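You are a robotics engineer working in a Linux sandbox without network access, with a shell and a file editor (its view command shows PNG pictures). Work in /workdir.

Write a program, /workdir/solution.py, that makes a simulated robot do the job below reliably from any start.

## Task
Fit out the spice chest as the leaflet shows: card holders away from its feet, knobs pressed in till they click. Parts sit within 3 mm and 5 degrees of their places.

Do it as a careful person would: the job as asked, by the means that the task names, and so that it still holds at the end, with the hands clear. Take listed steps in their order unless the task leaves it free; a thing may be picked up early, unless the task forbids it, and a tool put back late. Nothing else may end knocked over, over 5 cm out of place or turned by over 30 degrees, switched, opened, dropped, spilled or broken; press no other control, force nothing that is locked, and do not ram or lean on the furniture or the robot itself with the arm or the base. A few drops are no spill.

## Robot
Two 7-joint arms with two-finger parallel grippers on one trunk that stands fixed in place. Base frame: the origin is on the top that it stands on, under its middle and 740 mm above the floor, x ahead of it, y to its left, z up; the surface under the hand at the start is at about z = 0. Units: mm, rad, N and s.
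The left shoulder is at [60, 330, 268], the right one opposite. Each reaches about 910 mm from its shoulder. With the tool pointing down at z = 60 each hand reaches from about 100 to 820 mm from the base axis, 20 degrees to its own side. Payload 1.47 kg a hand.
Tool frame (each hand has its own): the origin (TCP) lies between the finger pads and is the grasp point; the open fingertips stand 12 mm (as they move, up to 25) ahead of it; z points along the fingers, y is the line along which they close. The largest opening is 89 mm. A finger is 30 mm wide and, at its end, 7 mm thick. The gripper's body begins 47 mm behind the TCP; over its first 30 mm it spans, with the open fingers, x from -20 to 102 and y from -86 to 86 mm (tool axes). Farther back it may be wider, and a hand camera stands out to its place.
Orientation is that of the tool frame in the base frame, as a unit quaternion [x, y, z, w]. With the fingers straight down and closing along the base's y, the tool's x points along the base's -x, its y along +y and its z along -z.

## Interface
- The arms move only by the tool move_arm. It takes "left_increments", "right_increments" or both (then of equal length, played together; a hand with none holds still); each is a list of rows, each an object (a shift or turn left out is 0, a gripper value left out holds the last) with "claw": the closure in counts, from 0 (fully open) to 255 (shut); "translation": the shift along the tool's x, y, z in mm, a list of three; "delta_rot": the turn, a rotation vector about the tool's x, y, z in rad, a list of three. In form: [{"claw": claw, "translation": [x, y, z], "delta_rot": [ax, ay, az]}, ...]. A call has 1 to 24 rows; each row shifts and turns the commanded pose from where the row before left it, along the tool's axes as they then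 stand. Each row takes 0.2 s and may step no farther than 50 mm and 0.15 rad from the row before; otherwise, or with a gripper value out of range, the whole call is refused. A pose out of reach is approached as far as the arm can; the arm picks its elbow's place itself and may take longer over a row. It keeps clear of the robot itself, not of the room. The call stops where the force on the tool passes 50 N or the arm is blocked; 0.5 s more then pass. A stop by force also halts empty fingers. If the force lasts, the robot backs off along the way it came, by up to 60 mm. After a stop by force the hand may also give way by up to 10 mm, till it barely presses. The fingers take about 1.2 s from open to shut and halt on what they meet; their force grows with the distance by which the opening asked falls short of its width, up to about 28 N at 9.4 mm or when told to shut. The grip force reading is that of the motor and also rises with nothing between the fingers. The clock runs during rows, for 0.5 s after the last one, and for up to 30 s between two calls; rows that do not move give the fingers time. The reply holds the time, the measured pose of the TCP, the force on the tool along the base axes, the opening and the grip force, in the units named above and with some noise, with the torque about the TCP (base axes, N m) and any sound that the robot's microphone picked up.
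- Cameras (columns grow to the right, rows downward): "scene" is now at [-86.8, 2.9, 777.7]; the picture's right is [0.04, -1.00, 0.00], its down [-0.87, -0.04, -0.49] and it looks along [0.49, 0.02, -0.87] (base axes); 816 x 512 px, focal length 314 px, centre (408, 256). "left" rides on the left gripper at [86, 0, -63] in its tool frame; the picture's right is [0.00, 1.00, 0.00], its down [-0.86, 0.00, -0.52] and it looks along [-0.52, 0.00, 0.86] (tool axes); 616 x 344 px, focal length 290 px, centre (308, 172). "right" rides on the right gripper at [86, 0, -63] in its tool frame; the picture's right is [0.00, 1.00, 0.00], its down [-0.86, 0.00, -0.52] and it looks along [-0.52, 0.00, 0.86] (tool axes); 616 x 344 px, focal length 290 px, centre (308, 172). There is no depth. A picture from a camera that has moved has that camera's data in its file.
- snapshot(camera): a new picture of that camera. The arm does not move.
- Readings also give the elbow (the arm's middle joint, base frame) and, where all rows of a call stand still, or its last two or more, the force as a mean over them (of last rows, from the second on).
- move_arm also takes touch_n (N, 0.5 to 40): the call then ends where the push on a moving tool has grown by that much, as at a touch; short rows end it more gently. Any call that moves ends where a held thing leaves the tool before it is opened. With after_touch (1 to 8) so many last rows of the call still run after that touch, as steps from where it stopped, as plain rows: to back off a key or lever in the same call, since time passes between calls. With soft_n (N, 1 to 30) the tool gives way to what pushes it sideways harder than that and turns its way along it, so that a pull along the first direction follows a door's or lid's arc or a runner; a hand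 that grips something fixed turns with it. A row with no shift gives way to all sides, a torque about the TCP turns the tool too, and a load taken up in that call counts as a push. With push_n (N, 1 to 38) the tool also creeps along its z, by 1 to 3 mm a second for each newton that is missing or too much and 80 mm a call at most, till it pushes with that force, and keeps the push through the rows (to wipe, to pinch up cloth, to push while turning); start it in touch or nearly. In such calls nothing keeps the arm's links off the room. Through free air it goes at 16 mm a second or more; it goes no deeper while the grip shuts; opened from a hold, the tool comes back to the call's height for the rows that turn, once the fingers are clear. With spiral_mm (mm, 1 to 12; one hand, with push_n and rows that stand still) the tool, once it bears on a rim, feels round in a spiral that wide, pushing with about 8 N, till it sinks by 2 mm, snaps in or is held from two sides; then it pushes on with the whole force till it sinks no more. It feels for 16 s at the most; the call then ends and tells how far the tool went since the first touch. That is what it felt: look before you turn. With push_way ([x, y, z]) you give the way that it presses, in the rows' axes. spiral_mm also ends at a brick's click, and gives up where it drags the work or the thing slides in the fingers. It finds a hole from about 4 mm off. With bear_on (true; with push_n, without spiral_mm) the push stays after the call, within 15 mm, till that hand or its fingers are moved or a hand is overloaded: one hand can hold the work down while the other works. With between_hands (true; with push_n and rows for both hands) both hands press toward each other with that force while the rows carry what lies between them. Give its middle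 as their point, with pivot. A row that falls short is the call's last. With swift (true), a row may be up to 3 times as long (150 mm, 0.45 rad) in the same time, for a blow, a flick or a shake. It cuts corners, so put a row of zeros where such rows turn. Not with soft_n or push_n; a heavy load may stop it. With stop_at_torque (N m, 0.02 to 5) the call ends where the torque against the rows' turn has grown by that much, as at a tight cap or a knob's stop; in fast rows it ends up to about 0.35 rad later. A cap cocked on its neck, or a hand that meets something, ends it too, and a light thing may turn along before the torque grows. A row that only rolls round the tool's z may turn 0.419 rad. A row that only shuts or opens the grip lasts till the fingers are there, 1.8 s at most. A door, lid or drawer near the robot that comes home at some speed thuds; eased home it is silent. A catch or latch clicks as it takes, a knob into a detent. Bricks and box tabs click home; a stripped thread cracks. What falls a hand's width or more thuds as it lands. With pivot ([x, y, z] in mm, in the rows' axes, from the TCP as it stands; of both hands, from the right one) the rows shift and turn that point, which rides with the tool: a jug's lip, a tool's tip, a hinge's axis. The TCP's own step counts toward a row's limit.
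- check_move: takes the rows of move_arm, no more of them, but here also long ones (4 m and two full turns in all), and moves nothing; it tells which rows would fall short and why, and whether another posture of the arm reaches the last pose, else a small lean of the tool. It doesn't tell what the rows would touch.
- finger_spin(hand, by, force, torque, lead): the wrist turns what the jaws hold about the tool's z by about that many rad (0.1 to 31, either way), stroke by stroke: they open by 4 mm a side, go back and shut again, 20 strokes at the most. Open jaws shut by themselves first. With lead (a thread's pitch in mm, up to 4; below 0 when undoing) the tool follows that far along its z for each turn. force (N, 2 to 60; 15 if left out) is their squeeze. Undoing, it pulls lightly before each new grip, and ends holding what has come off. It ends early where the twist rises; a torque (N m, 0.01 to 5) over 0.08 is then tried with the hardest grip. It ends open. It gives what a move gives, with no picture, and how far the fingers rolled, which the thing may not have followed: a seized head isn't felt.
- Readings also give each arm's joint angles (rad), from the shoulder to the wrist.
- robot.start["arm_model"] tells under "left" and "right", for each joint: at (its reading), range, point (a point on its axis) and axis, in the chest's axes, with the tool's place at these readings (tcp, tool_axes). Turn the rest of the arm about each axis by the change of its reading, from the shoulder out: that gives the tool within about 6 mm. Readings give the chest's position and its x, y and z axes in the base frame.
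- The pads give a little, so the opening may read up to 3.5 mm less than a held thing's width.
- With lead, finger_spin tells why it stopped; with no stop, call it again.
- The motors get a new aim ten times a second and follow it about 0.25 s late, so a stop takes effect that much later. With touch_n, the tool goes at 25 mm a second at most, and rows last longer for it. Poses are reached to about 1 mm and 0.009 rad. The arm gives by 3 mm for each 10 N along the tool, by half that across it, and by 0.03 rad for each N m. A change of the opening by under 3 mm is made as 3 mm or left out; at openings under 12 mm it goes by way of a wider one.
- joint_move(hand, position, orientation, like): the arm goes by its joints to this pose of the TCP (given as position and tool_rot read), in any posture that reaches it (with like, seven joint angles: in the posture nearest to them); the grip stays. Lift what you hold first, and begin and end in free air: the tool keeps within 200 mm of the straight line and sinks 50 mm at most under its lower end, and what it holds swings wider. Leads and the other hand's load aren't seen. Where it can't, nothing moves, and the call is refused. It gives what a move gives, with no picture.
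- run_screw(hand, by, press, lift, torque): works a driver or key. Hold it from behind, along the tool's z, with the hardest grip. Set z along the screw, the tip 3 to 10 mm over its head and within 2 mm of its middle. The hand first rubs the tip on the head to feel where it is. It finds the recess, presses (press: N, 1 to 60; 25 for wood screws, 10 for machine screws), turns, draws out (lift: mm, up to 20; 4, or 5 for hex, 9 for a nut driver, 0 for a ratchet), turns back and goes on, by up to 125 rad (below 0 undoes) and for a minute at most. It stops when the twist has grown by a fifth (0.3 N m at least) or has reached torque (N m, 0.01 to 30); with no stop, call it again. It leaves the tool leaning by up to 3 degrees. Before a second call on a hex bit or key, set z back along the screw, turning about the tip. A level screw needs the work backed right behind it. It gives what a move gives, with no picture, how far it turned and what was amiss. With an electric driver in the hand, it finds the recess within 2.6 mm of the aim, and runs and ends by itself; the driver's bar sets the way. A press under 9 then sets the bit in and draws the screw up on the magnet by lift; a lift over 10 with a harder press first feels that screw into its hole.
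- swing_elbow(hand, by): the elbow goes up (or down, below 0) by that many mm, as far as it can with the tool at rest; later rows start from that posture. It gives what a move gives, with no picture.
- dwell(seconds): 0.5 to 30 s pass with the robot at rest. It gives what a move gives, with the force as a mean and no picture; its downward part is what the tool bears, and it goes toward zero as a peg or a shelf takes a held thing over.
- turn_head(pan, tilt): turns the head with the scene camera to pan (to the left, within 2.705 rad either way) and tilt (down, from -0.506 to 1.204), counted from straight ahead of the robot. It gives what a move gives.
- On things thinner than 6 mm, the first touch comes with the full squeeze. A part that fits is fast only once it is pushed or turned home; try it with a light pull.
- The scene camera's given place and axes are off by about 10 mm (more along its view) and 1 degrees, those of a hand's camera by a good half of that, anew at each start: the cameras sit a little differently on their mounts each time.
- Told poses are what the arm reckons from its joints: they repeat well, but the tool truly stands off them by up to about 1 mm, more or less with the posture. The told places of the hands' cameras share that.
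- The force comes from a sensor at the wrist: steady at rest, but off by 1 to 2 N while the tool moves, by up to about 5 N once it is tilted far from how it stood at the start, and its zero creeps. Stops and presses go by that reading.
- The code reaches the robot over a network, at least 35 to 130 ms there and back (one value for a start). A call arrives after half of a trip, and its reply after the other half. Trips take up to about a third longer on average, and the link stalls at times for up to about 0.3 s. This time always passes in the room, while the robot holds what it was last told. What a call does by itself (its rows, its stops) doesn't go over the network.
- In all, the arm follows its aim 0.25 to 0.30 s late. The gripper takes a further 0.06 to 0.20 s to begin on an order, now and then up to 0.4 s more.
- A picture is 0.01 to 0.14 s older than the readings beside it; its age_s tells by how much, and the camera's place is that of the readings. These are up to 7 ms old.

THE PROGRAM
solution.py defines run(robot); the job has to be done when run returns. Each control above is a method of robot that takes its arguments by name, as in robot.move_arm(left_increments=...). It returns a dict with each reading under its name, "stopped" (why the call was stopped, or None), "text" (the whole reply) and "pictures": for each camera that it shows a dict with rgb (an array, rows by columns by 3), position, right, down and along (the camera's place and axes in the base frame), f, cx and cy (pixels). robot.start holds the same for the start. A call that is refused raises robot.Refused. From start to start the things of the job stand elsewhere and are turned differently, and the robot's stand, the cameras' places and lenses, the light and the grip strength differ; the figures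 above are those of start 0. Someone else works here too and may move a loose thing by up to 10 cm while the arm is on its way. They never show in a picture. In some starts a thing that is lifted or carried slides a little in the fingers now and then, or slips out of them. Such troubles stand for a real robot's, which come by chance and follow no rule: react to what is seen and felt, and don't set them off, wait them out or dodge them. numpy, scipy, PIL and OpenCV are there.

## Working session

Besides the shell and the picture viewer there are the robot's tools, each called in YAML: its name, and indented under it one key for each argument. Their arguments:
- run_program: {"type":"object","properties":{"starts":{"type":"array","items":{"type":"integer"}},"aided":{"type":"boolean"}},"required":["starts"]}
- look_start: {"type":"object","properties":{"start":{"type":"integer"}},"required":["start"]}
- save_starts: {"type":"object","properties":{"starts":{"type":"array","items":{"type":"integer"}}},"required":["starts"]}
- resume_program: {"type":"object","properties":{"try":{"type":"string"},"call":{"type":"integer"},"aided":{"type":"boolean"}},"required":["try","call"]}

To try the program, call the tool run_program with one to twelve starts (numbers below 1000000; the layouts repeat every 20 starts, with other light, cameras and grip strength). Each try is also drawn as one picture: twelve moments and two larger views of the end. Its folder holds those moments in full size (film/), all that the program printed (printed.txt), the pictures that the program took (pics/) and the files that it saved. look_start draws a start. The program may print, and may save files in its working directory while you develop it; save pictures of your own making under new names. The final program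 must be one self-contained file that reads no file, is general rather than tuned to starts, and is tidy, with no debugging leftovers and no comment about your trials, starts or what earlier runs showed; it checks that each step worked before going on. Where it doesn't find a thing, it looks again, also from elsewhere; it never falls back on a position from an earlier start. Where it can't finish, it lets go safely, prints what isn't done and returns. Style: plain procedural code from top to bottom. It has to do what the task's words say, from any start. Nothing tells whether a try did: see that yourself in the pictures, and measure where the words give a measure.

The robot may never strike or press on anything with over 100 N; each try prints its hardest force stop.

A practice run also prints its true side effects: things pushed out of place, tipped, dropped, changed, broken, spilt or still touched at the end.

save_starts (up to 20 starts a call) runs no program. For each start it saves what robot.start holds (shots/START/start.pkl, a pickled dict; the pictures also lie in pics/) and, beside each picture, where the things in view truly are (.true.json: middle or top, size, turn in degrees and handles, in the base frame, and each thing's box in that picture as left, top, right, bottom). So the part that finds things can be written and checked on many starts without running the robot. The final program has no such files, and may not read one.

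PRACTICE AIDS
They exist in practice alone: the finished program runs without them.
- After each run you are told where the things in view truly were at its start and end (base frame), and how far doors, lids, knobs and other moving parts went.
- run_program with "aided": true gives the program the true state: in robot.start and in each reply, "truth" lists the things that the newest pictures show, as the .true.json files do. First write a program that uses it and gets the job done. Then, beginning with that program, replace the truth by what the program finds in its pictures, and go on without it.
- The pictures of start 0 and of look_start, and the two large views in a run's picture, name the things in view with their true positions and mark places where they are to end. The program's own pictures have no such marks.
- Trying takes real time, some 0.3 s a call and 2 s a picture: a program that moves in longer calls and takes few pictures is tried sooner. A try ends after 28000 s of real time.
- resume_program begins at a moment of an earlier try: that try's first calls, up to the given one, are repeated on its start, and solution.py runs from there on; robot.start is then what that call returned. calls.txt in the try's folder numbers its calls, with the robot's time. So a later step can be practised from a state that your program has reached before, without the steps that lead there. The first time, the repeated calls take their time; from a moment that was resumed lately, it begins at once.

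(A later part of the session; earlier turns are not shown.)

```bash
cd /workdir && cat src/4_vision.py
```

```text
# ---------------------------------------------------------------- fitting models to pictures

COLOURS = (None, "grey", "white", "wood", "dark", "red", "other", "brown")
PLANAR = np.array([15, 15, 1e-3, 1e-5, 1e-5, 0.2])   # how far a standing thing's pose may give in a fit


def ramp(value, zero, one):
    return np.clip((value - zero) / (one - zero), 0, 1)


def camera_pose(shot):
    return frame_of(shot["position"], [shot["right"], shot["down"], shot["along"]])


def picture_from(camera, shot):
    """A picture with its camera's pose, its edges and how well each pixel matches each colour."""
    told = tool(camera) @ S["eye"][camera] if camera in HANDS else camera_pose(shot)
    rgb = cv2.GaussianBlur(np.asarray(shot["rgb"], np.float32), (0, 0), 0.7)
    value = rgb.mean(2)
    warm, yellow = np.log((rgb[..., 0] + 4) / (rgb[..., 1] + 4)), np.log((rgb[..., 1] + 4) / (rgb[..., 2] + 4))
    grey = (np.abs(warm - 0.04) < 0.14) & (np.abs(yellow - 0.04) < 0.14) & (value > 60) & (value < 200)
    cast = [np.median(np.r_[part[grey][::5], np.full(500, usual)]) for part, usual in ((warm, 0.09), (yellow, 0.1), (value, 130))]
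    warm, yellow, light = warm - cast[0], yellow - cast[1], value / cast[2]
    hue, strength = np.degrees(np.arctan2(yellow, warm)), np.hypot(warm, yellow)
    colours = [np.zeros_like(value),
               ramp(strength, 0.2, 0.1),
               ramp(strength, 0.25, 0.15) * ramp(light, 1.1, 1.3),
               np.maximum(ramp(strength, 0.08, 0.16) * ramp(hue, 42, 52) * ramp(hue, 120, 100),
                          ramp(light, 1.25, 1.4) * ramp(yellow - warm, 0.03, 0.08)),
               ramp(strength, 0.1, 0.22) * ramp(hue, 18, 28) * ramp(hue, 62, 50) * ramp(light, 1.05, 0.8),
               ramp(strength, 0.22, 0.36) * ramp(hue, 36, 29) * ramp(hue, -10, 0) * ramp(light, 0.2, 0.3),
               np.maximum(ramp(strength, 0.15, 0.25), ramp(light, 1.3, 1.45))]
    colours.append(colours[COLOURS.index("dark")] * (1 - colours[COLOURS.index("red")]))
    across, down = (cv2.Sobel(rgb, cv2.CV_32F, *way, scale=0.125) for way in ((1, 0), (0, 1)))
    slopes = np.dstack([(across * across).sum(2), 2 * (across * down).sum(2), (down * down).sum(2)])
    slopes /= (slopes[..., 0] + slopes[..., 2] + (0.05 * (value + 40)) ** 2)[..., None]
    picture = {"camera": camera, "told": told, "pose": told @ twist(S["mount"][camera]), "f": shot["f"], "rgb": rgb,
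               "centre": np.array([shot["cx"], shot["cy"]]) - 0.5, "colours": np.dstack(colours), "slopes": slopes}
    if camera in HANDS:
        picture["robot"] = hand_solids(camera)[:4] + hand_solids(OTHER[camera])
    else:
        picture["robot"] = [solid(np.eye(4), (-90, 30, -25, 25, 0, 280))] + [
            solid(shift(*ball[:3]), (0,) * 6, 0.9 * ball[3]) for hand in HANDS for ball in robot_balls(hand, joints(hand))]
    return picture


def look(camera):
    return picture_from(camera, S["robot"].snapshot(camera=camera)["pictures"][camera])


def hand_solids(hand):
    """What a hand hides in a picture: its fingers, then its body and its camera."""
    tip, half = tip_reach(opening(hand)), opening(hand) / 2
    boxes = [(-16, 16, *sorted((side * (half + 1), side * (half + thick))), -47, tip - back)
             for side in (-1, 1) for thick, back in ((7, 0), (14, 11))]
    boxes += [(-14, 14, -half - 48, half + 48, -70, tip - 48), (-45, 45, -55, 55, -260, -47), (45, 113, -17, 17, -115, -65)]
    return [solid(tool(hand), box, 1.5) for box in boxes]


def pixels(picture, points):
    """Where points in the camera's axes show in its picture."""
    return points[..., :2] / np.maximum(points[..., 2:], 1) * picture["f"] + picture["centre"]


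def within(picture, at, border=3):
    return ((at >= border) & (at <= np.array(picture["rgb"].shape[1::-1]) - 1 - border)).all(-1)


def sample(image, at, way=cv2.INTER_LINEAR):
    at = at.astype(np.float32)
    return cv2.remap(image, at[..., 0], at[..., 1], way, borderMode=cv2.BORDER_REPLICATE)


def first_hit(eye, points, solids, grow=0.0):
    """At what share of the way from the eye to each point the first solid lies."""
    hit = np.full(len(points), np.inf)
    if not len(points):
        return hit
    middle = points.mean(0)
    spread = np.linalg.norm(points - middle, axis=1).max()
    sight = np.linspace(eye, middle, 12)
    for into, half, radius in solids:
        half = half + radius + grow - 0.05
        if np.linalg.norm(np.maximum(np.abs(apply(into, sight)) - half, 0), axis=1).min() < spread + 50:
            start = apply(into, eye)
            way = apply(into, points) - start + 1e-9
            one, other = (-half - start) / way, (half - start) / way
            enter, leave = np.minimum(one, other).max(1), np.maximum(one, other).min(1)
            hit = np.where((enter < leave) & (leave >= 0), np.minimum(hit, enter), hit)
    return hit


def unhidden(eye, points, solids, grow=0.0):
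    """Which points the eye sees past the solids."""
    return first_hit(eye, points, solids, grow) > 1


def hiders(picture, without=None):
    return picture["robot"] + [one for thing in THINGS if thing is not without and thing["kind"] != "clutter"
                               for one in solids_of(thing["kind"], thing["pose"])]


@functools.cache
def box_model(kind):
    """Points on a shape's edges with their directions, and points on its skin with their colours."""
    boxes = SHAPES[kind]
    low, high = (np.array([box[first:6:2] for box in boxes], float) for first in (0, 1))
    size = np.linalg.norm(high.max(0) - low.min(0))

    def colour_at(points):
        found = np.zeros(len(points), int)
        for box, a, b in zip(boxes, low, high):
            found[((points > a) & (points < b)).all(1)] = COLOURS.index(box[6])
        return found

    def spaced(a, b, step):
        count = max(round((b - a) / step), 1)
        return a + (np.arange(count) + 0.5) * (b - a) / count

    edges, skin = [], []
    for (box, a, b), axis in itertools.product(zip(boxes, low, high), range(3)):
        along, u, v = np.roll(np.eye(3), -axis, 0) * [[1], [0.1], [0.1]]
        grid = [spaced(a[i], b[i], size / 55) if i == axis else (a[i], b[i]) for i in range(3)]
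        points = np.array(list(itertools.product(*grid)))
        q = [colour_at(points + s * u + t * v) for s in (-1, 1) for t in (-1, 1)]
        flat = ((q[0] == q[1]) & (q[2] == q[3])) | ((q[0] == q[2]) & (q[1] == q[3]))
        edges += [np.r_[point, along] for point in points[~flat]]
        grid = [(a[i], b[i]) if i == axis else spaced(a[i], b[i], size / 9) for i in range(3)]
        points = np.array(list(itertools.product(*grid)))
        bare = colour_at(points + 0.1 * along) * colour_at(points - 0.1 * along) == 0
        skin += [np.r_[point, COLOURS.index(box[6])] for point in points[bare]]
    for x, y, z, radius in BORES.get(kind, []):
        edges += [(x + radius * np.cos(t), y + radius * np.sin(t), z, -np.sin(t), np.cos(t), 0) for t in np.arange(16) * np.pi / 8]
    skin = np.array(skin)
    if kind in DRAWERS:
        card = DEPTHS[kind] / 2 - 8.7
        skin = skin[(skin[:, 2] < 0) | (np.abs(skin[:, 0]) > 15) | (np.abs(skin[:, 1] - card) > 6)]
        skin = np.vstack([skin, [(x, card + y, 1, COLOURS.index("white")) for x in range(-10, 11, 4) for y in (-1.5, 1.5)]])
    return np.unique(np.round(edges, 3), axis=0), skin


@functools.cache
def knob_model():
    """A grid of points on the knob with their normals."""
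    length = np.r_[0, np.cumsum(np.linalg.norm(np.diff(KNOB, axis=0), axis=1))]
    line = np.column_stack([np.interp(np.arange(0, length[-1], 0.5), length, column) for column in KNOB.T])
    dz, dr = unit(np.gradient(line, axis=0)).T
    angle = np.arange(48) * np.pi / 24

    def turned(z, r):
        return np.dstack([np.outer(r, np.cos(angle)), np.outer(r, np.sin(angle)), np.outer(z, np.ones(48))])

    return turned(*line.T), turned(-dr, dz)


# Points on the outline of the open fingers, with its direction there, in tool axes.
FINGER_EDGES = np.array([point for s in (-1, 1) for point in (
    [(x, 44.4 * s, 10.2, 1, 0, 0) for x in range(-11, 12)] + [(-14.5, 44.4 * s, z, 0, 0, 1) for z in range(-16, 9)]
    + [(15.8, 51.4 * s, z / 2, 0, 0, 1) for z in range(4, 17)] + [(14.2, y / 4 * s, 10.85, 0, 1, 0) for y in range(188, 200)])])


def outward(kind, eye):
    """The edges and the skin of a shape that face an eye, all in the shape's axes."""
    if kind == "fingers":
        return FINGER_EDGES, None
    if kind != "knob":
        own = [solid(np.eye(4), box) for box in SHAPES[kind]]
        return [part[unhidden(eye, part[:, :3], own)] for part in box_model(kind)]
    points, normals = knob_model()
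    facing = ((eye - points) * normals).sum(2) > 0
    rim = (facing != np.roll(facing, 1, 1)) | (facing != np.vstack([facing[:1], facing[:-1]]))
    rays = unit(points[rim] - eye)
    probes = (points[rim] + 0.5 * normals[rim])[:, None] + np.arange(-25.0, 25)[:, None] * rays[:, None]
    free = (np.hypot(probes[..., 0], probes[..., 1]) >= np.interp(probes[..., 2], *KNOB.T)).all(1)
    skin = 0.8 * points[::3, ::4][facing[::3, ::4]] + [0, 0, 2]
    return (np.hstack([points[rim], unit(np.cross(normals[rim], rays))])[free],
            np.c_[skin, np.full(len(skin), COLOURS.index("brown"))])


def image_normals(picture, seen, edges):
    at = pixels(picture, apply(seen, edges[:, :3]))
    along = unit(pixels(picture, apply(seen, edges[:, :3] + 0.1 * edges[:, 3:])) - at)
    return at, np.c_[-along[:, 1], along[:, 0]]


def scores(picture, kind, pose, solids, shifts=np.zeros((1, 3))):
    """How well edges and colours match with the shape at each shift from the pose, and how much of it shows."""
    eye, seen = picture["pose"][:3, 3], inv(picture["pose"]) @ pose
    total, shown = 1, 0
    for part in outward(kind, apply(inv(pose), eye)):
        part = part[::len(part) // 130 + 1] if len(shifts) > 1 else part
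        at = pixels(picture, apply(seen, part[:, :3]) + (shifts @ picture["pose"][:3, :3])[:, None])
        shows = within(picture, at) & unhidden(eye, apply(pose, part[:, :3]), solids)
        column, row = np.where(shows, np.moveaxis(at, 2, 0) + 0.5, 0).astype(int)
        if part.shape[1] == 6:
            x, y = image_normals(picture, seen, part)[1].T
            match = (picture["slopes"][row, column] * np.c_[x * x, x * y, y * y]).sum(2)
        else:
            match = picture["colours"][row, column, part[:, 3].astype(int)]
        total *= np.sqrt(np.where(shows, match, 0.4).mean(1).clip(0))
        shown += 0.5 * shows.mean(1)
    return total, shown


def search(picture, kind, poses, span, solids, plane=np.eye(3)[:2]):
    """The best match among the poses, each shifted by up to span in a plane: its score and pose."""
    best = (0.0, poses[0])
    for pose in poses:
        step = max(1.5 * np.linalg.norm(pose[:3, 3] - picture["pose"][:3, 3]) / picture["f"], span / 12)
        steps = np.arange(-round(span / step), round(span / step) + 1) * step
        shifts = np.array(list(itertools.product(steps, steps))) @ plane
        match = scores(picture, kind, pose, solids, shifts)[0]
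        if match.max() > best[0]:
            best = (match.max(), shift(*shifts[match.argmax()]) @ pose)
    return best


def edge_near(picture, at, normals, width):
    """The nearest clear edge across each point: its offset in pixels, and whether there is one."""
    steps = np.arange(-width - 1, width + 1.01, 0.5)
    profile = sample(picture["rgb"], at[:, None] + steps[:, None] * normals[:, None], cv2.INTER_CUBIC)
    slope = np.linalg.norm(profile[:, 2:] - profile[:, :-2], axis=2)
    before, peak, after = slope[:, :-2], slope[:, 1:-1], slope[:, 2:]
    merit = np.where((peak >= before) & (peak > after), peak * np.exp(-(steps[2:-2] / width) ** 2), 0)
    pick = np.arange(len(at)), merit.argmax(1)
    offset = steps[2:-2][pick[1]] + 0.25 * (before - after)[pick] / np.minimum((before - 2 * peak + after)[pick], -1e-6)
    return offset, (merit[pick] > 0) & (peak[pick] > 0.035 * (profile.mean((1, 2)) + 60))


def fit(views, give, widths=(4, 2.5, 1.5, 1.5)):
    """Adjusts parameters, each free by about its give, until the shapes' edges lie on those of the pictures.

    A view is a picture, a kind, the solids that may hide it, and its pose in the camera's axes as a function
    of the parameters. Gives the parameters and the share of the edge points that were found in place.
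    """
    x = np.zeros(len(give))
    for width in widths:
        pairs, count = [], 0
        for picture, kind, solids, seen in views:
            T = seen(x)
            edges = outward(kind, inv(T)[:3, 3])[0]
            at, normals = image_normals(picture, T, edges)
            shows = within(picture, at) & unhidden(picture["pose"][:3, 3], apply(picture["pose"] @ T, edges[:, :3]), solids)
            if shows.any():
                edges, at, normals, count = edges[shows], at[shows], normals[shows], count + shows.sum()
                offset, found = edge_near(picture, at, normals, width * (3 if kind == "fingers" else 1))
                pairs.append((picture, seen, edges[found, :3], normals[found], ((at * normals).sum(1) + offset)[found]))
        if not pairs:
            return x, 0.0

        def misses(y):
            return np.concatenate([(pixels(picture, apply(seen(y), points)) * normals).sum(1) - where
                                   for picture, seen, points, normals, where in pairs])

        miss = misses(x)
        J = np.column_stack([(misses(x + 1e-3 * nudge) - miss) * 1e3 for nudge in np.diag(give)])
        step = np.zeros(len(x))
        for _ in range(6):
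            weight = 1 / (1 + ((miss + J @ step) / (0.25 * width)) ** 2)
            step = -np.linalg.solve(J.T @ (weight[:, None] * J) + np.eye(len(x)), J.T @ (weight * miss) + x / give)
        x = x + step * give
    S["last fit"] = pairs, x #D
    return x, (np.abs(miss + J @ step) < 0.8).sum() / count


def nudged(pose, step):
    """The pose moved by a step along, and turned about, the room's axes through its own origin."""
    T = twist(np.r_[0, 0, 0, step[3:]]) @ pose
    T[:3, 3] = pose[:3, 3] + step[:3]
    return T


def refine(picture, kind, pose, solids, give=PLANAR, **options):
    into = inv(picture["pose"])
    x, share = fit([(picture, kind, solids, lambda x: into @ nudged(pose, x))], give, **options)
    return nudged(pose, x), share


def match_near(picture, kind, poses, span, solids):
    """Searches coarsely, then finely, then fits. Gives the score, how much shows, and the pose."""
    pose = search(picture, kind, poses, span, solids)[1]
    pose = search(picture, kind, turns(pose, range(-6, 7, 2)), 5, solids)[1]
    pose = refine(picture, kind, pose, solids)[0]
    score, shown = scores(picture, kind, pose, solids)
    return score[0], shown[0], pose


def colour_of(picture, colour):
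    return np.ascontiguousarray(picture["colours"][..., COLOURS.index(colour)])


def patches(picture, mask, height, size, solids, least=0.45):
    """Places at a height where the mask shows a patch of about this size that the solids do not hide."""
    step = max(size / 8, 2.5)
    grid = np.dstack(np.meshgrid(np.arange(-100, 1100, step), np.arange(-750, 750, step), [height])).astype(float)
    at = pixels(picture, apply(inv(picture["pose"]), grid))
    match = sample(mask, at) * within(picture, at)
    match[match > 0] *= unhidden(picture["pose"][:3, 3], grid[match > 0], solids, 3.0)
    match = cv2.GaussianBlur(match, (0, 0), 0.3 * size / step, borderType=cv2.BORDER_CONSTANT)
    tops = (match >= cv2.dilate(match, np.ones((7, 7)))) & (match > least)
    return grid[tops][np.argsort(-match[tops])]


def turns(pose, degrees):
    return [nudged(pose, np.radians([0, 0, 0, 0, 0, angle])) for angle in degrees]


def rough_judge(picture, kind, solids):
    """A quick and forgiving score for many poses at once, as a function of the poses and of the blur in pixels."""
    grid = np.dstack(np.meshgrid(*(np.arange(1, size + 1, 3) for size in picture["rgb"].shape[1::-1])))
    rays = np.c_[(grid.reshape(-1, 2) - picture["centre"]) / picture["f"], np.ones(grid[..., 0].size)]
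    depth = 1000 * first_hit(picture["pose"][:3, 3], apply(picture["pose"], 1000 * rays), solids, 2.0).reshape(grid.shape[:2])
    strength, gaps = picture["slopes"] @ [1, 0, 1], []
    for angle in np.arange(12) * np.pi / 12:
        across = picture["slopes"] @ [np.sin(angle) ** 2, -np.sin(angle) * np.cos(angle), np.cos(angle) ** 2]
        edge = cv2.morphologyEx(np.uint8((strength > 0.3) & (across > 0.94 * strength)), cv2.MORPH_OPEN, np.ones((2, 2)))
        gaps.append(cv2.distanceTransform(1 - edge, cv2.DIST_L2, 3))
    gaps, parts = np.dstack(gaps), [np.random.default_rng(0).permutation(part)[:count] for part, count in zip(box_model(kind), (70, 50))]
    low, high = (np.array([box[first:6:2] for box in SHAPES[kind]]) for first in (0, 1))
    middle, half = (low.min(0) + high.max(0)) / 2, (high.max(0) - low.min(0)) / 2

    def judge(poses, blur):
        seen, total = inv(picture["pose"]) @ poses, 1
        for part in parts:
            side = np.where(np.abs(part[:, :3] - middle) > half - 2.6, np.sign(part[:, :3] - middle), 0)
            facing = ((inv(seen)[:, None, :3, 3] - part[:, :3]) * side > 0).any(2)
            points = apply(seen, part[:, :3])
            at = pixels(picture, points)
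            inside = within(picture, at)
            column, row = np.where(inside, np.moveaxis(at, 2, 0) + 0.5, 0).astype(int)
            if part.shape[1] == 6:
                along = pixels(picture, apply(seen, part[:, :3] + part[:, 3:])) - at
                way = np.round(np.arctan2(along[..., 1], along[..., 0]) * 12 / np.pi).astype(int) % 12
                match = 1 / (1 + (gaps[row, column, way] / blur) ** 2)
            else:
                match = picture["colours"][row, column, part[:, 3].astype(int)]
            match = np.where(inside & (points[..., 2] < depth[row // 3, column // 3]), match, 0.35)
            total *= 0.05 + (match * facing).sum(1) / (facing.sum(1) + 1)
        return total

    return judge


def tumbled(pictures, screens, kind, place):
    """Poses that match the pictures for a part that lies propped any way near a place, by a narrowing random search."""
    judges = [rough_judge(picture, kind, solids) for picture, solids in zip(pictures, screens)]
    chance, centring = np.random.default_rng(0), shift(*-np.array(MIDDLE[kind]))

    def rated(middles, spins, blur):
        poses = np.tile(np.eye(4), (len(middles), 1, 1))
        poses[:, :3, :3], poses[:, :3, 3] = Rotation.from_quat(spins).as_matrix(), middles
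        return np.prod([judge(poses @ centring, blur) for judge in judges], 0)

    middles = np.c_[place[:2] + chance.normal(0, 35, (20000, 2)), chance.triangular(0, 30, 140, 20000)]
    spins = unit(chance.normal(size=(20000, 4)))
    for keep, steps, stride, blur in ((1000, 15, 10, 12), (300, 40, 6, 8), (80, 80, 3, 5), (12, 100, 1, 3)):
        merit = rated(middles, spins, blur)
        best = np.argsort(-merit)[:keep]
        middles, spins, merit = middles[best], spins[best], merit[best]
        for _ in range(steps):
            step = chance.normal(0, stride, (keep, 7)) * (chance.random((keep, 7)) < 0.6)
            tried = middles + step[:, :3], unit(spins + step[:, 3:] / 110)
            new = rated(*tried, blur)
            better = new > merit
            middles[better], spins[better], merit[better] = tried[0][better], tried[1][better], new[better]
    found = []
    for k in np.argsort(-merit):
        pose = shift(*middles[k]) @ twist(np.r_[0, 0, 0, Rotation.from_quat(spins[k]).as_rotvec()])
        if all(apart(pose, other)[0] > 5 for other in found):
            found.append(pose)
    poses = []
    for pose, flip in itertools.product(found[:3], (np.eye(4), turn("x", 180), turn("y", 180), turn("z", 180))):
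        views = [(picture, kind, solids, lambda x, into=inv(picture["pose"]) @ pose @ flip: into @ twist(x) @ centring)
                 for picture, solids in zip(pictures, screens)]
        poses.append(pose @ flip @ twist(fit(views, np.array([4, 4, 4, 0.1, 0.1, 0.1]), (6, 4, 2.5, 1.5))[0]) @ centring)
    return poses
```

```bash
cd /workdir && cat src/5_finding.py
```

```text
# ---------------------------------------------------------------- finding things

FIXTURES = ("chest", "back board", "leaflet", "rack", "block")
HEAD_VIEWS = ((0.0, 1.0), (0.6, 1.0), (-0.6, 1.0), (0.0, 0.7))
LOOSE = np.array([6, 6, 4, 0.02, 0.02, 0.05])   # how far a pose may give where the camera is in doubt
SURE = 0.62                                     # the least score of a true match


def view_of(point, distance, hands=HANDS, earlier=(), without=None, across=None, slope=60):
    """Takes a hand picture of a point from about this slope, from another side than the earlier pictures.

    If asked, it looks across a given direction. The other arm parks, unless it holds a part.
    """
    leans = [(0, 0), (20, 0), (-20, 0), (0, 20), (0, -20), (30, 0), (30, 25), (30, -25), (-40, 0), (0, 40), (0, -40), (-80, 0)]
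    options = []
    for hand in hands:
        eye, busy = S["eye"][hand] @ twist(S["mount"][hand]), load_of(OTHER[hand])
        poses = np.array([turn("z", yaw) @ turn("y", pitch) @ turn("x", roll) @ DOWN
                          for yaw in range(0, 360, 30) for pitch, roll in leans])
        poses[:, :3, 3] = point - apply(poses @ eye, [[0, 0, distance]])[:, 0]
        cameras, solids = poses @ eye, obstacles(hand, other=joints(OTHER[hand]) if busy else PARKED)
        q, cost = reach(hand, poses, solids)
        cost[clearance(carried(poses, hand_balls(opening(hand))), solids) < 25] = np.inf
        cost += (np.maximum(np.abs(np.degrees(np.arcsin(-cameras[:, 2, 2])) - slope) - 8, 0) / 10
                 + 0.15 * np.abs(q - joints(hand)).max(1) + 1.5 * (1 + poses[:, 2, 2]))
        for picture in earlier:
            cost += 4 * np.exp(-np.linalg.norm(rotation_vector(inv(picture["pose"]) @ cameras), axis=1) ** 2)
        if across is not None:
            cost += 4 * (unit(cameras[:, :2, 2]) @ across[:2]) ** 2
        around = point + 12 * np.array([[1, 0, 0], [-1, 0, 0], [0, 1, 0], [0, -1, 0]])
        screens = hiders({"robot": hand_solids(OTHER[hand]) if busy else []}, without)
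        for k in np.argsort(cost)[:30]:
            hidden = 1 - unhidden(cameras[k, :3, 3], around, screens).mean()
            options.append((cost[k] + 4 * hidden, hand, q[k], poses[k]))
    for cost, hand, q, pose in sorted(options, key=lambda option: option[0])[:4]:
        if np.isfinite(cost):
            with contextlib.suppress(Trouble):
                if not load_of(OTHER[hand]):
                    park(OTHER[hand])
                travel(hand, q, pose)
                return look(hand)
            log("   view failed") #D
    raise Trouble("no view of that place")


def head_view(pan, tilt):
    for hand in HANDS:
        park(hand)
    order("turn_head", pan=pan, tilt=tilt)
    return look("scene")


def near(places, point, distance):
    return [place for place in places if np.linalg.norm(place[:2] - point[:2]) < distance]


def find_fixture(picture, kind):
    """Looks for the chest, or for one of the things that stand round it. Gives score, share shown and pose."""
    solids = hiders(picture)
    chest = next((thing["pose"] for thing in of_kind("chest")), None)
    if kind == "chest":
        places = near(patches(picture, colour_of(picture, "dark"), 60, 130, solids), np.zeros(2), 750)[:3]
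        guesses = [(turns(shift(*place[:2]), range(0, 180, 10)), 36) for place in places]
    elif kind == "back board":
        guesses = [([chest @ turn("z", side) @ shift(y=y) for y in range(350, 700, 100)], 60) for side in (0, 90, 180, 270)]
    elif kind == "leaflet":
        stands = [board["pose"] @ shift(x, -250) @ turn("x", 62) for board in of_kind("back board") for x in range(-240, 241, 120)]
        guesses = [(turns(stand, range(-15, 16, 3)), 66) for stand in stands]
    else:
        kind, height, size = ("full rack", 30, 120) if kind == "rack" else (kind, 18, 70)
        places = near(patches(picture, colour_of(picture, "wood"), height, size, solids), chest[:3, 3], 500)[:8]
        guesses = [(turns(shift(*place[:2]), heading(chest) + np.array([0, 90])), 0.45 * size) for place in places]
    matches = [match_near(picture, kind, poses, span, solids) for poses, span in guesses]
    return max(matches, key=lambda match: match[0], default=(0.0, 0.0, None))


def note_fixtures(picture):
    for kind in FIXTURES:
        if not of_kind(kind) and (kind == "chest" or of_kind("chest")):
            score, shown, pose = find_fixture(picture, kind)
            log("fixture", kind, score, shown, None if pose is None else (pose[:3, 3], round(heading(pose), 1))) #D
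            if score > (0.5 if kind in ("leaflet", "back board") else SURE + 0.05):
                new_thing(kind, pose)
                for y in RACK_SLOTS * (kind == "rack"):
                    new_thing("short divider", pose @ shift(0, y, RIM))


def along_sight(picture, place, height):
    """The point at a height that shows where the place does."""
    eye = picture["pose"][:3, 3]
    return eye + (place - eye) * (eye[2] - height) / (eye[2] - place[2])


def floors(picture, place, height):
    """The heights of the tops on which a thing of this height may lie, on the line of sight to a place."""
    found = [0.0]
    for kind, top in (("chest", RIM), ("block", 18.0), ("rack", 6.0)):
        for thing in of_kind(kind):
            x, y, _ = apply(inv(thing["pose"]), along_sight(picture, place, top + height))
            left, right, front, back = SHAPES[kind][0][:4]
            inside = min(x - left, right - x, y - front, back - y)
            if inside > 14 * (kind == "chest"):
                found = [top] + found * bool(inside < 25 or kind == "chest")
    return found


def recognise(picture, kinds, place, span, solids, rests=slice(1)):
    """Matches for a part of these kinds at rest with its middle in line with a place: score, pose and kind of each."""
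    found = []
    for kind in kinds:
        rounds = []
        for rest in [resting(kind, tipped) for tipped in RESTS[kind][rests]]:
            height, sector = apply(rest, MIDDLE[kind])[2], 90 if kind == "knob" else 180
            for floor, first in itertools.product(floors(picture, place, height), range(0, 360, sector)):
                spot = shift(*along_sight(picture, place, floor + height)[:2], floor)
                rounds.append([spot @ turn("z", yaw) @ rest for yaw in range(first, first + sector, 12)])
        for block in of_kind("block") * (kind == "knob"):
            rounds += [[block["pose"] @ shift(*hole)] for hole in BLOCK_HOLES
                       if near([apply(block["pose"], hole)], along_sight(picture, place, 32), span + 6)]
        for poses in rounds:
            score, _, pose = match_near(picture, kind, poses, span if len(poses) > 1 else 4, solids)
            found.append((score - oddness(kind, pose), pose, kind))
    return found


def oddness(kind, pose):
    """A match must be clearly better to count for a part that lies in an unusual way."""
    if kind == "knob":
        return 0.08 * (pose[2, 2] < 0)
    return 0.03 * (pose[2, 2] < 1 - 1e-7) + 0.03 * (np.abs(pose[2, :3]).max() < 1 - 1e-7)


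def likeliest(matches):
    return max(matches, key=lambda match: match[0], default=(0.0, None, None))


def on_bench(place):
    """Whether a part can be at this place: near enough to the work, and not where the robot stands."""
    return (near([place], of_kind("chest")[0]["pose"][:3, 3], 680) and clearance_of(place, obstacles("left")[1:2]) > 5
            and not near([arm["shoulder"] for arm in S["arms"].values()], place, 88))


def note_parts(picture, kinds, rests=slice(1)):
    """Adds the knobs or the upright drawers that the picture shows and that are not known yet."""
    solids = hiders(picture)
    if kinds == DRAWERS:
        span, places = 14, [place - 33 * UP for place in patches(picture, colour_of(picture, "red"), 70, 45, solids, 0.35)]
    else:
        span, places = 6, list(patches(picture, colour_of(picture, "brown"), 10, 18, solids, 0.35))
        places += [apply(block["pose"], hole) + KNOB_HEAD * UP for block in of_kind("block") for hole in BLOCK_HOLES]
        if rests.stop is None:
            places += near(patches(picture, colour_of(picture, "brown"), RIM + 10, 18, solids), of_kind("chest")[0]["pose"][:3, 3], 110)
    for place in list(filter(on_bench, places))[:30]:
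        solids = hiders(picture)
        if unhidden(picture["pose"][:3, 3], place[None], solids)[0] and not near(S["blanks"], place, 2.5 * span):
            score, pose, kind = likeliest(recognise(picture, kinds, place, span, solids, rests))
            if score > 0.55: log("   part?", kind, score, place, pose[:3, 3], pose[2, :3]) #D
            if score > SURE:
                new_thing(kind, pose)["score"] = score


def clearance_of(point, solids):
    return clearance(np.r_[point, 0][None, None], solids, 200)[0]


def note_clutter(picture):
    """Takes whatever else is big and stands near the work for an obstacle."""
    forget(*of_kind("clutter"))
    for place in near(patches(picture, colour_of(picture, "other"), 0, 80, hiders(picture), 0.6), of_kind("chest")[0]["pose"][:3, 3], 800):
        new_thing("clutter", shift(*along_sight(picture, place, 45)[:2]))


def locate_chest(picture, pose):
    """Where the chest seems to be in one picture: the share of its edges that were found, and its pose."""
    solids = hiders(picture, of_kind("chest")[0])
    best = (0.0, pose)
    for height in (0, 3, -3, 6, -6):
        if best[0] < 0.8:
            guesses = [shift(x, y, height) @ pose for x in (-52, 0, 52) for y in (-52, 0, 52)]
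            guess = match_near(picture, "chest", guesses, 28, solids)[2]
            best = max(best, refine(picture, "chest", guess, solids, LOOSE)[::-1], key=lambda match: match[0])
    return best


def correct_camera(camera, pictures, poses, free):
    """Finds how a camera really sits on its mount, from the chest, which seemed to be at the poses, and the fingers.

    The unknowns are the mount, the chest's pose and, for each picture, the arm's small error.
    """
    chest, count = of_kind("chest")[0], len(pictures)
    give = np.r_[np.array([5, 5, 6, 0.012, 0.012, 0.012]) * (1 if camera in HANDS else 1.8), free,
                 np.tile([0.2, 0.2, 0.2, 0.0006, 0.0006, 0.0006], count)]
    corners = list(itertools.product((-98, 98), (-65, 71), (0, RIM)))

    def seen(k, x):
        return inv(pictures[k]["told"] @ twist(x[:6] + x[12 + 6 * k:18 + 6 * k])) @ nudged(chest["pose"], x[6:12])

    def misses(x):
        return np.concatenate([x] + [(pixels(picture, apply(seen(k, x * give), corners))
                                      - pixels(picture, apply(inv(picture["pose"]) @ poses[k], corners))).ravel() * 2
                                     for k, picture in enumerate(pictures)])

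    rough = least_squares(misses, np.zeros(len(give)), loss="soft_l1", max_nfev=30).x * give
    views = [(picture, "chest", hiders(picture, chest), lambda x, k=k: seen(k, rough + x)) for k, picture in enumerate(pictures)]
    if camera in HANDS:
        views += [(picture, "fingers", [], lambda x: inv(S["eye"][camera] @ twist((rough + x)[:6]))) for picture in pictures]
    x, share = fit(views, give, (4, 3, 2.5, 2, 1.5))
    log("camera", camera, (rough + x)[:6] * [1, 1, 1, 100, 100, 100], "chest", (rough + x)[6:12] * [1, 1, 1, 57, 57, 57], "share", share) #D
    S["mount"][camera], chest["pose"] = (rough + x)[:6], nudged(chest["pose"], (rough + x)[6:12])


def calibrate(hand, first):
    """Looks at the chest from several sides. The first hand to do so also tells at which end its feet are."""
    chest, pictures, matches = of_kind("chest")[0], [], []
    flips = [np.eye(4), shift(y=6) @ turn("z", 180)][:1 + first]
    for distance in (280, 240, 240, 240, 280, 320, 260):
        if len(matches) < 4:
            pictures.append(view_of(apply(chest["pose"], [0, 0, 60]), distance, [hand], pictures, chest))
            found = [locate_chest(pictures[-1], chest["pose"] @ flip) for flip in flips]
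            log("   chest view", hand, np.array([f[0] for f in found])) #D
            if max(share for share, _ in found) > 0.65:
                matches.append((pictures[-1], found))
    if len(matches) < 2:
        raise Trouble(f"the {hand} hand's camera does not show the chest")
    way = int(np.argmax(np.sum([[share for share, _ in found] for _, found in matches], 0)))
    chest["pose"] = chest["pose"] @ flips[way]
    correct_camera(hand, [picture for picture, _ in matches], [found[way][1] for _, found in matches],
                   PLANAR if first else PLANAR / 25)


def read_rack():
    """Tells which divider stands in each slot of the rack, and which way round."""
    rack, pictures = of_kind("rack")[0], []
    ways = (("long divider", 0), ("short divider", 0), ("short divider", 180))
    dividers = of_kind(*DIVIDERS)
    votes, fits = np.zeros((len(dividers), 3)), [(0.0, thing["pose"]) for thing in dividers]
    while len(pictures) < 2 or (len(pictures) < 4 and np.diff(np.sort(votes))[:, 1].min() < 0.08):
        pictures.append(view_of(apply(rack["pose"], [0, 0, 40]), 250, HANDS, pictures, rack, rack["pose"][:3, 0]))
        for k, thing in enumerate(dividers):
            solids = hiders(pictures[-1], thing)
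            found = [match_near(pictures[-1], kind, turns(thing["pose"], [angle]), 16, solids) + (angle,) for kind, angle in ways]
            score, _, pose, angle = max(found, key=lambda match: match[0])
            thing["pose"] = pose @ turn("z", -angle)
            fits[k] = max(fits[k], (score, thing["pose"]), key=lambda match: match[0])
            votes[k] += [scores(pictures[-1], kind, thing["pose"] @ turn("z", angle), solids)[0][0] for kind, angle in ways]
    log("rack", votes.ravel() / len(pictures)) #D
    for thing, vote, (score, pose) in zip(dividers, votes, fits):
        kind, angle = ways[vote.argmax()]
        thing.update(kind=kind, pose=pose @ turn("z", angle), sure=True)
        S["slots"] += turns(pose, (0, 180))
        if score < SURE:
            forget(thing)


def survey():
    """Finds the chest and all round it, and learns how the cameras sit."""
    pictures = []
    for pan, tilt in HEAD_VIEWS:
        if len(of_kind(*FIXTURES)) < len(FIXTURES):
            pictures.append(head_view(pan, tilt))
            note_fixtures(pictures[-1])
    if not of_kind("chest"):
        raise Trouble("no chest in sight")
    chest = of_kind("chest")[0]
    for k, hand in enumerate(sorted(HANDS, key=lambda hand: apart(chest["pose"], shift(*S["arms"][hand]["shoulder"]))[0])):
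        calibrate(hand, k == 0)
    picture = head_view(*HEAD_VIEWS[0])
    correct_camera("scene", [picture], [locate_chest(picture, chest["pose"])[1]], PLANAR / 100)
    THINGS[:] = [chest]
    for picture in [picture] + pictures:
        picture["pose"] = picture["told"] @ twist(S["mount"]["scene"])
        note_fixtures(picture)


def missing(kind):
    """How many parts like this one are not accounted for."""
    return sum(COUNTS[one] for one in family(kind)) - sum(thing["done"] or thing["score"] > 0.72 for thing in of_kind(*family(kind)))


def glance(kind):
    """Brings the list of the loose parts up to date from a picture of the whole bench."""
    S["bench"] = picture = head_view(*HEAD_VIEWS[0])
    for thing in loose(*DRAWERS, "knob"):
        solids = hiders(picture, thing)
        score, shown, _ = match_near(picture, thing["kind"], [thing["pose"]], 4, solids)
        if score < SURE - 0.05 and shown > 0.7:
            log("   gone", thing["kind"], score, shown, thing["pose"][:3, 3]) #D
            forget(thing)
    if missing(DRAWERS[0]) > 0:
        note_parts(picture, DRAWERS)
    if kind == "knob" and missing(kind) > 0:
        note_parts(picture, (kind,))
    note_clutter(picture)


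def note_neighbours(picture, thing):
    """Corrects the places of the things round a part from a close picture of it."""
    for other in of_kind("block") + loose(*DRAWERS, "knob"):
        if other is not thing and near([other["pose"][:3, 3]], middle_of(thing), 140):
            score, shown, pose = match_near(picture, other["kind"], [other["pose"]], 8, hiders(picture, other))
            if score > 0.75 and shown > 0.7:
                other["pose"] = pose


def inspect(thing):
    """Takes a close look at a loose part, in doubt from several sides, and corrects what is known of it."""
    kinds, place, knob = family(thing["kind"]), middle_of(thing), thing["kind"] == "knob"
    pictures, screens, found, best = [], [], [], (thing["score"], thing["pose"], thing["kind"])

    def rated(matches):
        """Scores for how well each match agrees with all the pictures that show it."""
        return [(np.average([search(picture, kind, [pose], 3, solids)[0] for picture, solids in zip(pictures, screens)],
                            weights=[0.05 + scores(picture, kind, pose, solids)[1][0] for picture, solids in zip(pictures, screens)])
                 - oddness(kind, pose), pose, kind) for _, pose, kind in matches]

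    for distance in (150, 150, 180, 220) if knob else (210, 250, 250, 300):
        try:
            pictures.append(view_of(place, distance, HANDS, pictures, thing, slope=68))
        except Trouble:
            continue
        note_neighbours(pictures[-1], thing)
        screens.append(hiders(pictures[-1], thing))
        found += recognise(pictures[-1], kinds, place, 20, screens[-1])
        if knob and likeliest(found)[0] < 0.8:
            found += recognise(pictures[-1], kinds, place, 20, screens[-1], slice(1, None))
        found = rated(sorted(found, key=lambda match: -match[0])[:8])
        if not knob and len(pictures) > 1 and likeliest(found)[0] < 0.78:
            found += rated([(0, pose, kind) for kind in kinds for pose in tumbled(pictures, screens, kind, place)])
            _, pose, kind = likeliest(found)
            found += rated(recognise(pictures[-1], [kind], apply(pose, MIDDLE[kind]), 6, screens[-1], slice(None)))
        best = likeliest(found)
        log("inspect", thing["kind"], "->", best[2], best[0], best[1][:3, 3], best[1][2, :3], round(heading(best[1]))) #D
        if best[0] > (0.8, 0.76, 0)[len(pictures) - 1] or (best[0] < SURE - 0.06 and (knob or len(pictures) > 1)):
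            break
    if best[0] > SURE + 0.04:
        thing.update(score=best[0], pose=best[1], kind=best[2], sure=True)
        forget(*[one for one in of_kind("clutter") if near([one["pose"][:3, 3]], middle_of(thing), 60)])
    else:
        S["blanks"].append(place)
        forget(thing)
    return thing["sure"]


def follow_up(picture, kind, places):
    """Looks closely for a missing part at places where a picture shows something that nothing known accounts for."""
    size = 10 if kind == "knob" else 30
    for place in places:
        place = along_sight(picture, place, floors(picture, place, size)[0] + size)
        if missing(kind) > 0 and on_bench(place) and not near(S["blanks"], place, 2 * size):
            thing = new_thing(kind, shift(*place) @ inv(shift(*MIDDLE[kind])))
            thing["score"] = 0.0
            if inspect(thing):
                return


def trace(thing):
    """Looks for a part that has fallen: where the bench looks different now, and where it was taken from."""
    kind, before = thing["kind"], S["bench"]
    glance(kind)
    picture = S["bench"]
    change = ramp(np.abs(np.log((picture["rgb"] + 10) / (before["rgb"] + 10))).max(2), 0.1, 0.25)
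    change *= 1 - colour_of(picture, "grey")
    solids = picture["robot"] + [one for other in loose(*COUNTS) for one in solids_of(other["kind"], other["pose"])]
    places = list(patches(picture, change, 0, 18 if kind == "knob" else 60, solids, 0.3))
    log("   changes", places) #D
    follow_up(picture, kind, places[:3] + [apply(thing["home"], MIDDLE[kind])] * (kind != "knob"))


def searching_views(around):
    """Pictures of the bench, first with the head, then with the hands, beginning where the head cannot see."""
    chest = of_kind("chest")[0]["pose"][:3, 3]
    spots = np.array(list(itertools.product(range(0, 950, 25), range(-600, 601, 25), [10.0])))
    room = clearance(np.c_[spots, np.zeros(len(spots))][:, None], obstacles("left")[1:])
    spots = spots[(room > 12) & (np.linalg.norm(spots - chest, axis=1) < 600)]
    for board in of_kind("back board"):
        spots = spots[apply(inv(board["pose"]), spots)[:, 1] < 0]

    def shown(picture):
        return (within(picture, pixels(picture, apply(inv(picture["pose"]), spots)), 25)
                & unhidden(picture["pose"][:3, 3], spots, hiders(picture), 8.0))

    picture, S["blanks"] = head_view(*HEAD_VIEWS[0]), []
    spots = spots[np.argsort(np.linalg.norm(spots - around, axis=1) + 250 * shown(picture))]
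    yield picture
    for _ in range(16):
        if len(spots):
            try:
                picture = view_of(spots[0], 280, slope=70)
            except Trouble:
                spots = spots[np.linalg.norm(spots - spots[0], axis=1) > 80]
                continue
            far = np.linalg.norm(spots - picture["pose"][:3, 3], axis=1) > 450
            spots = spots[(far | ~shown(picture)) & (np.linalg.norm(spots - spots[0], axis=1) > 30)]
            yield picture


def find(kind):
    """A loose part of this kind, seen from close by. Searches the bench if none is known, and gives None if that fails."""
    around = S.get("last seen", of_kind("chest")[0]["pose"][:3, 3])
    views = searching_views(around)
    while True:
        for thing in sorted(loose(*family(kind)), key=lambda thing: (thing["kind"] != kind, thing["fails"], -thing["score"])):
            if (thing["sure"] or inspect(thing)) and thing["kind"] == kind:
                return thing
        picture = next(views, None)
        if picture is None:
            return None
        if kind not in DIVIDERS:
            note_parts(picture, family(kind), slice(None if kind == "knob" else 1))
        if kind != "knob" and not loose(kind):
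            places = patches(picture, colour_of(picture, "other"), 0, 60, hiders(picture), 0.45)
            follow_up(picture, kind, sorted(places, key=lambda place: np.linalg.norm(place - around))[:2])
```

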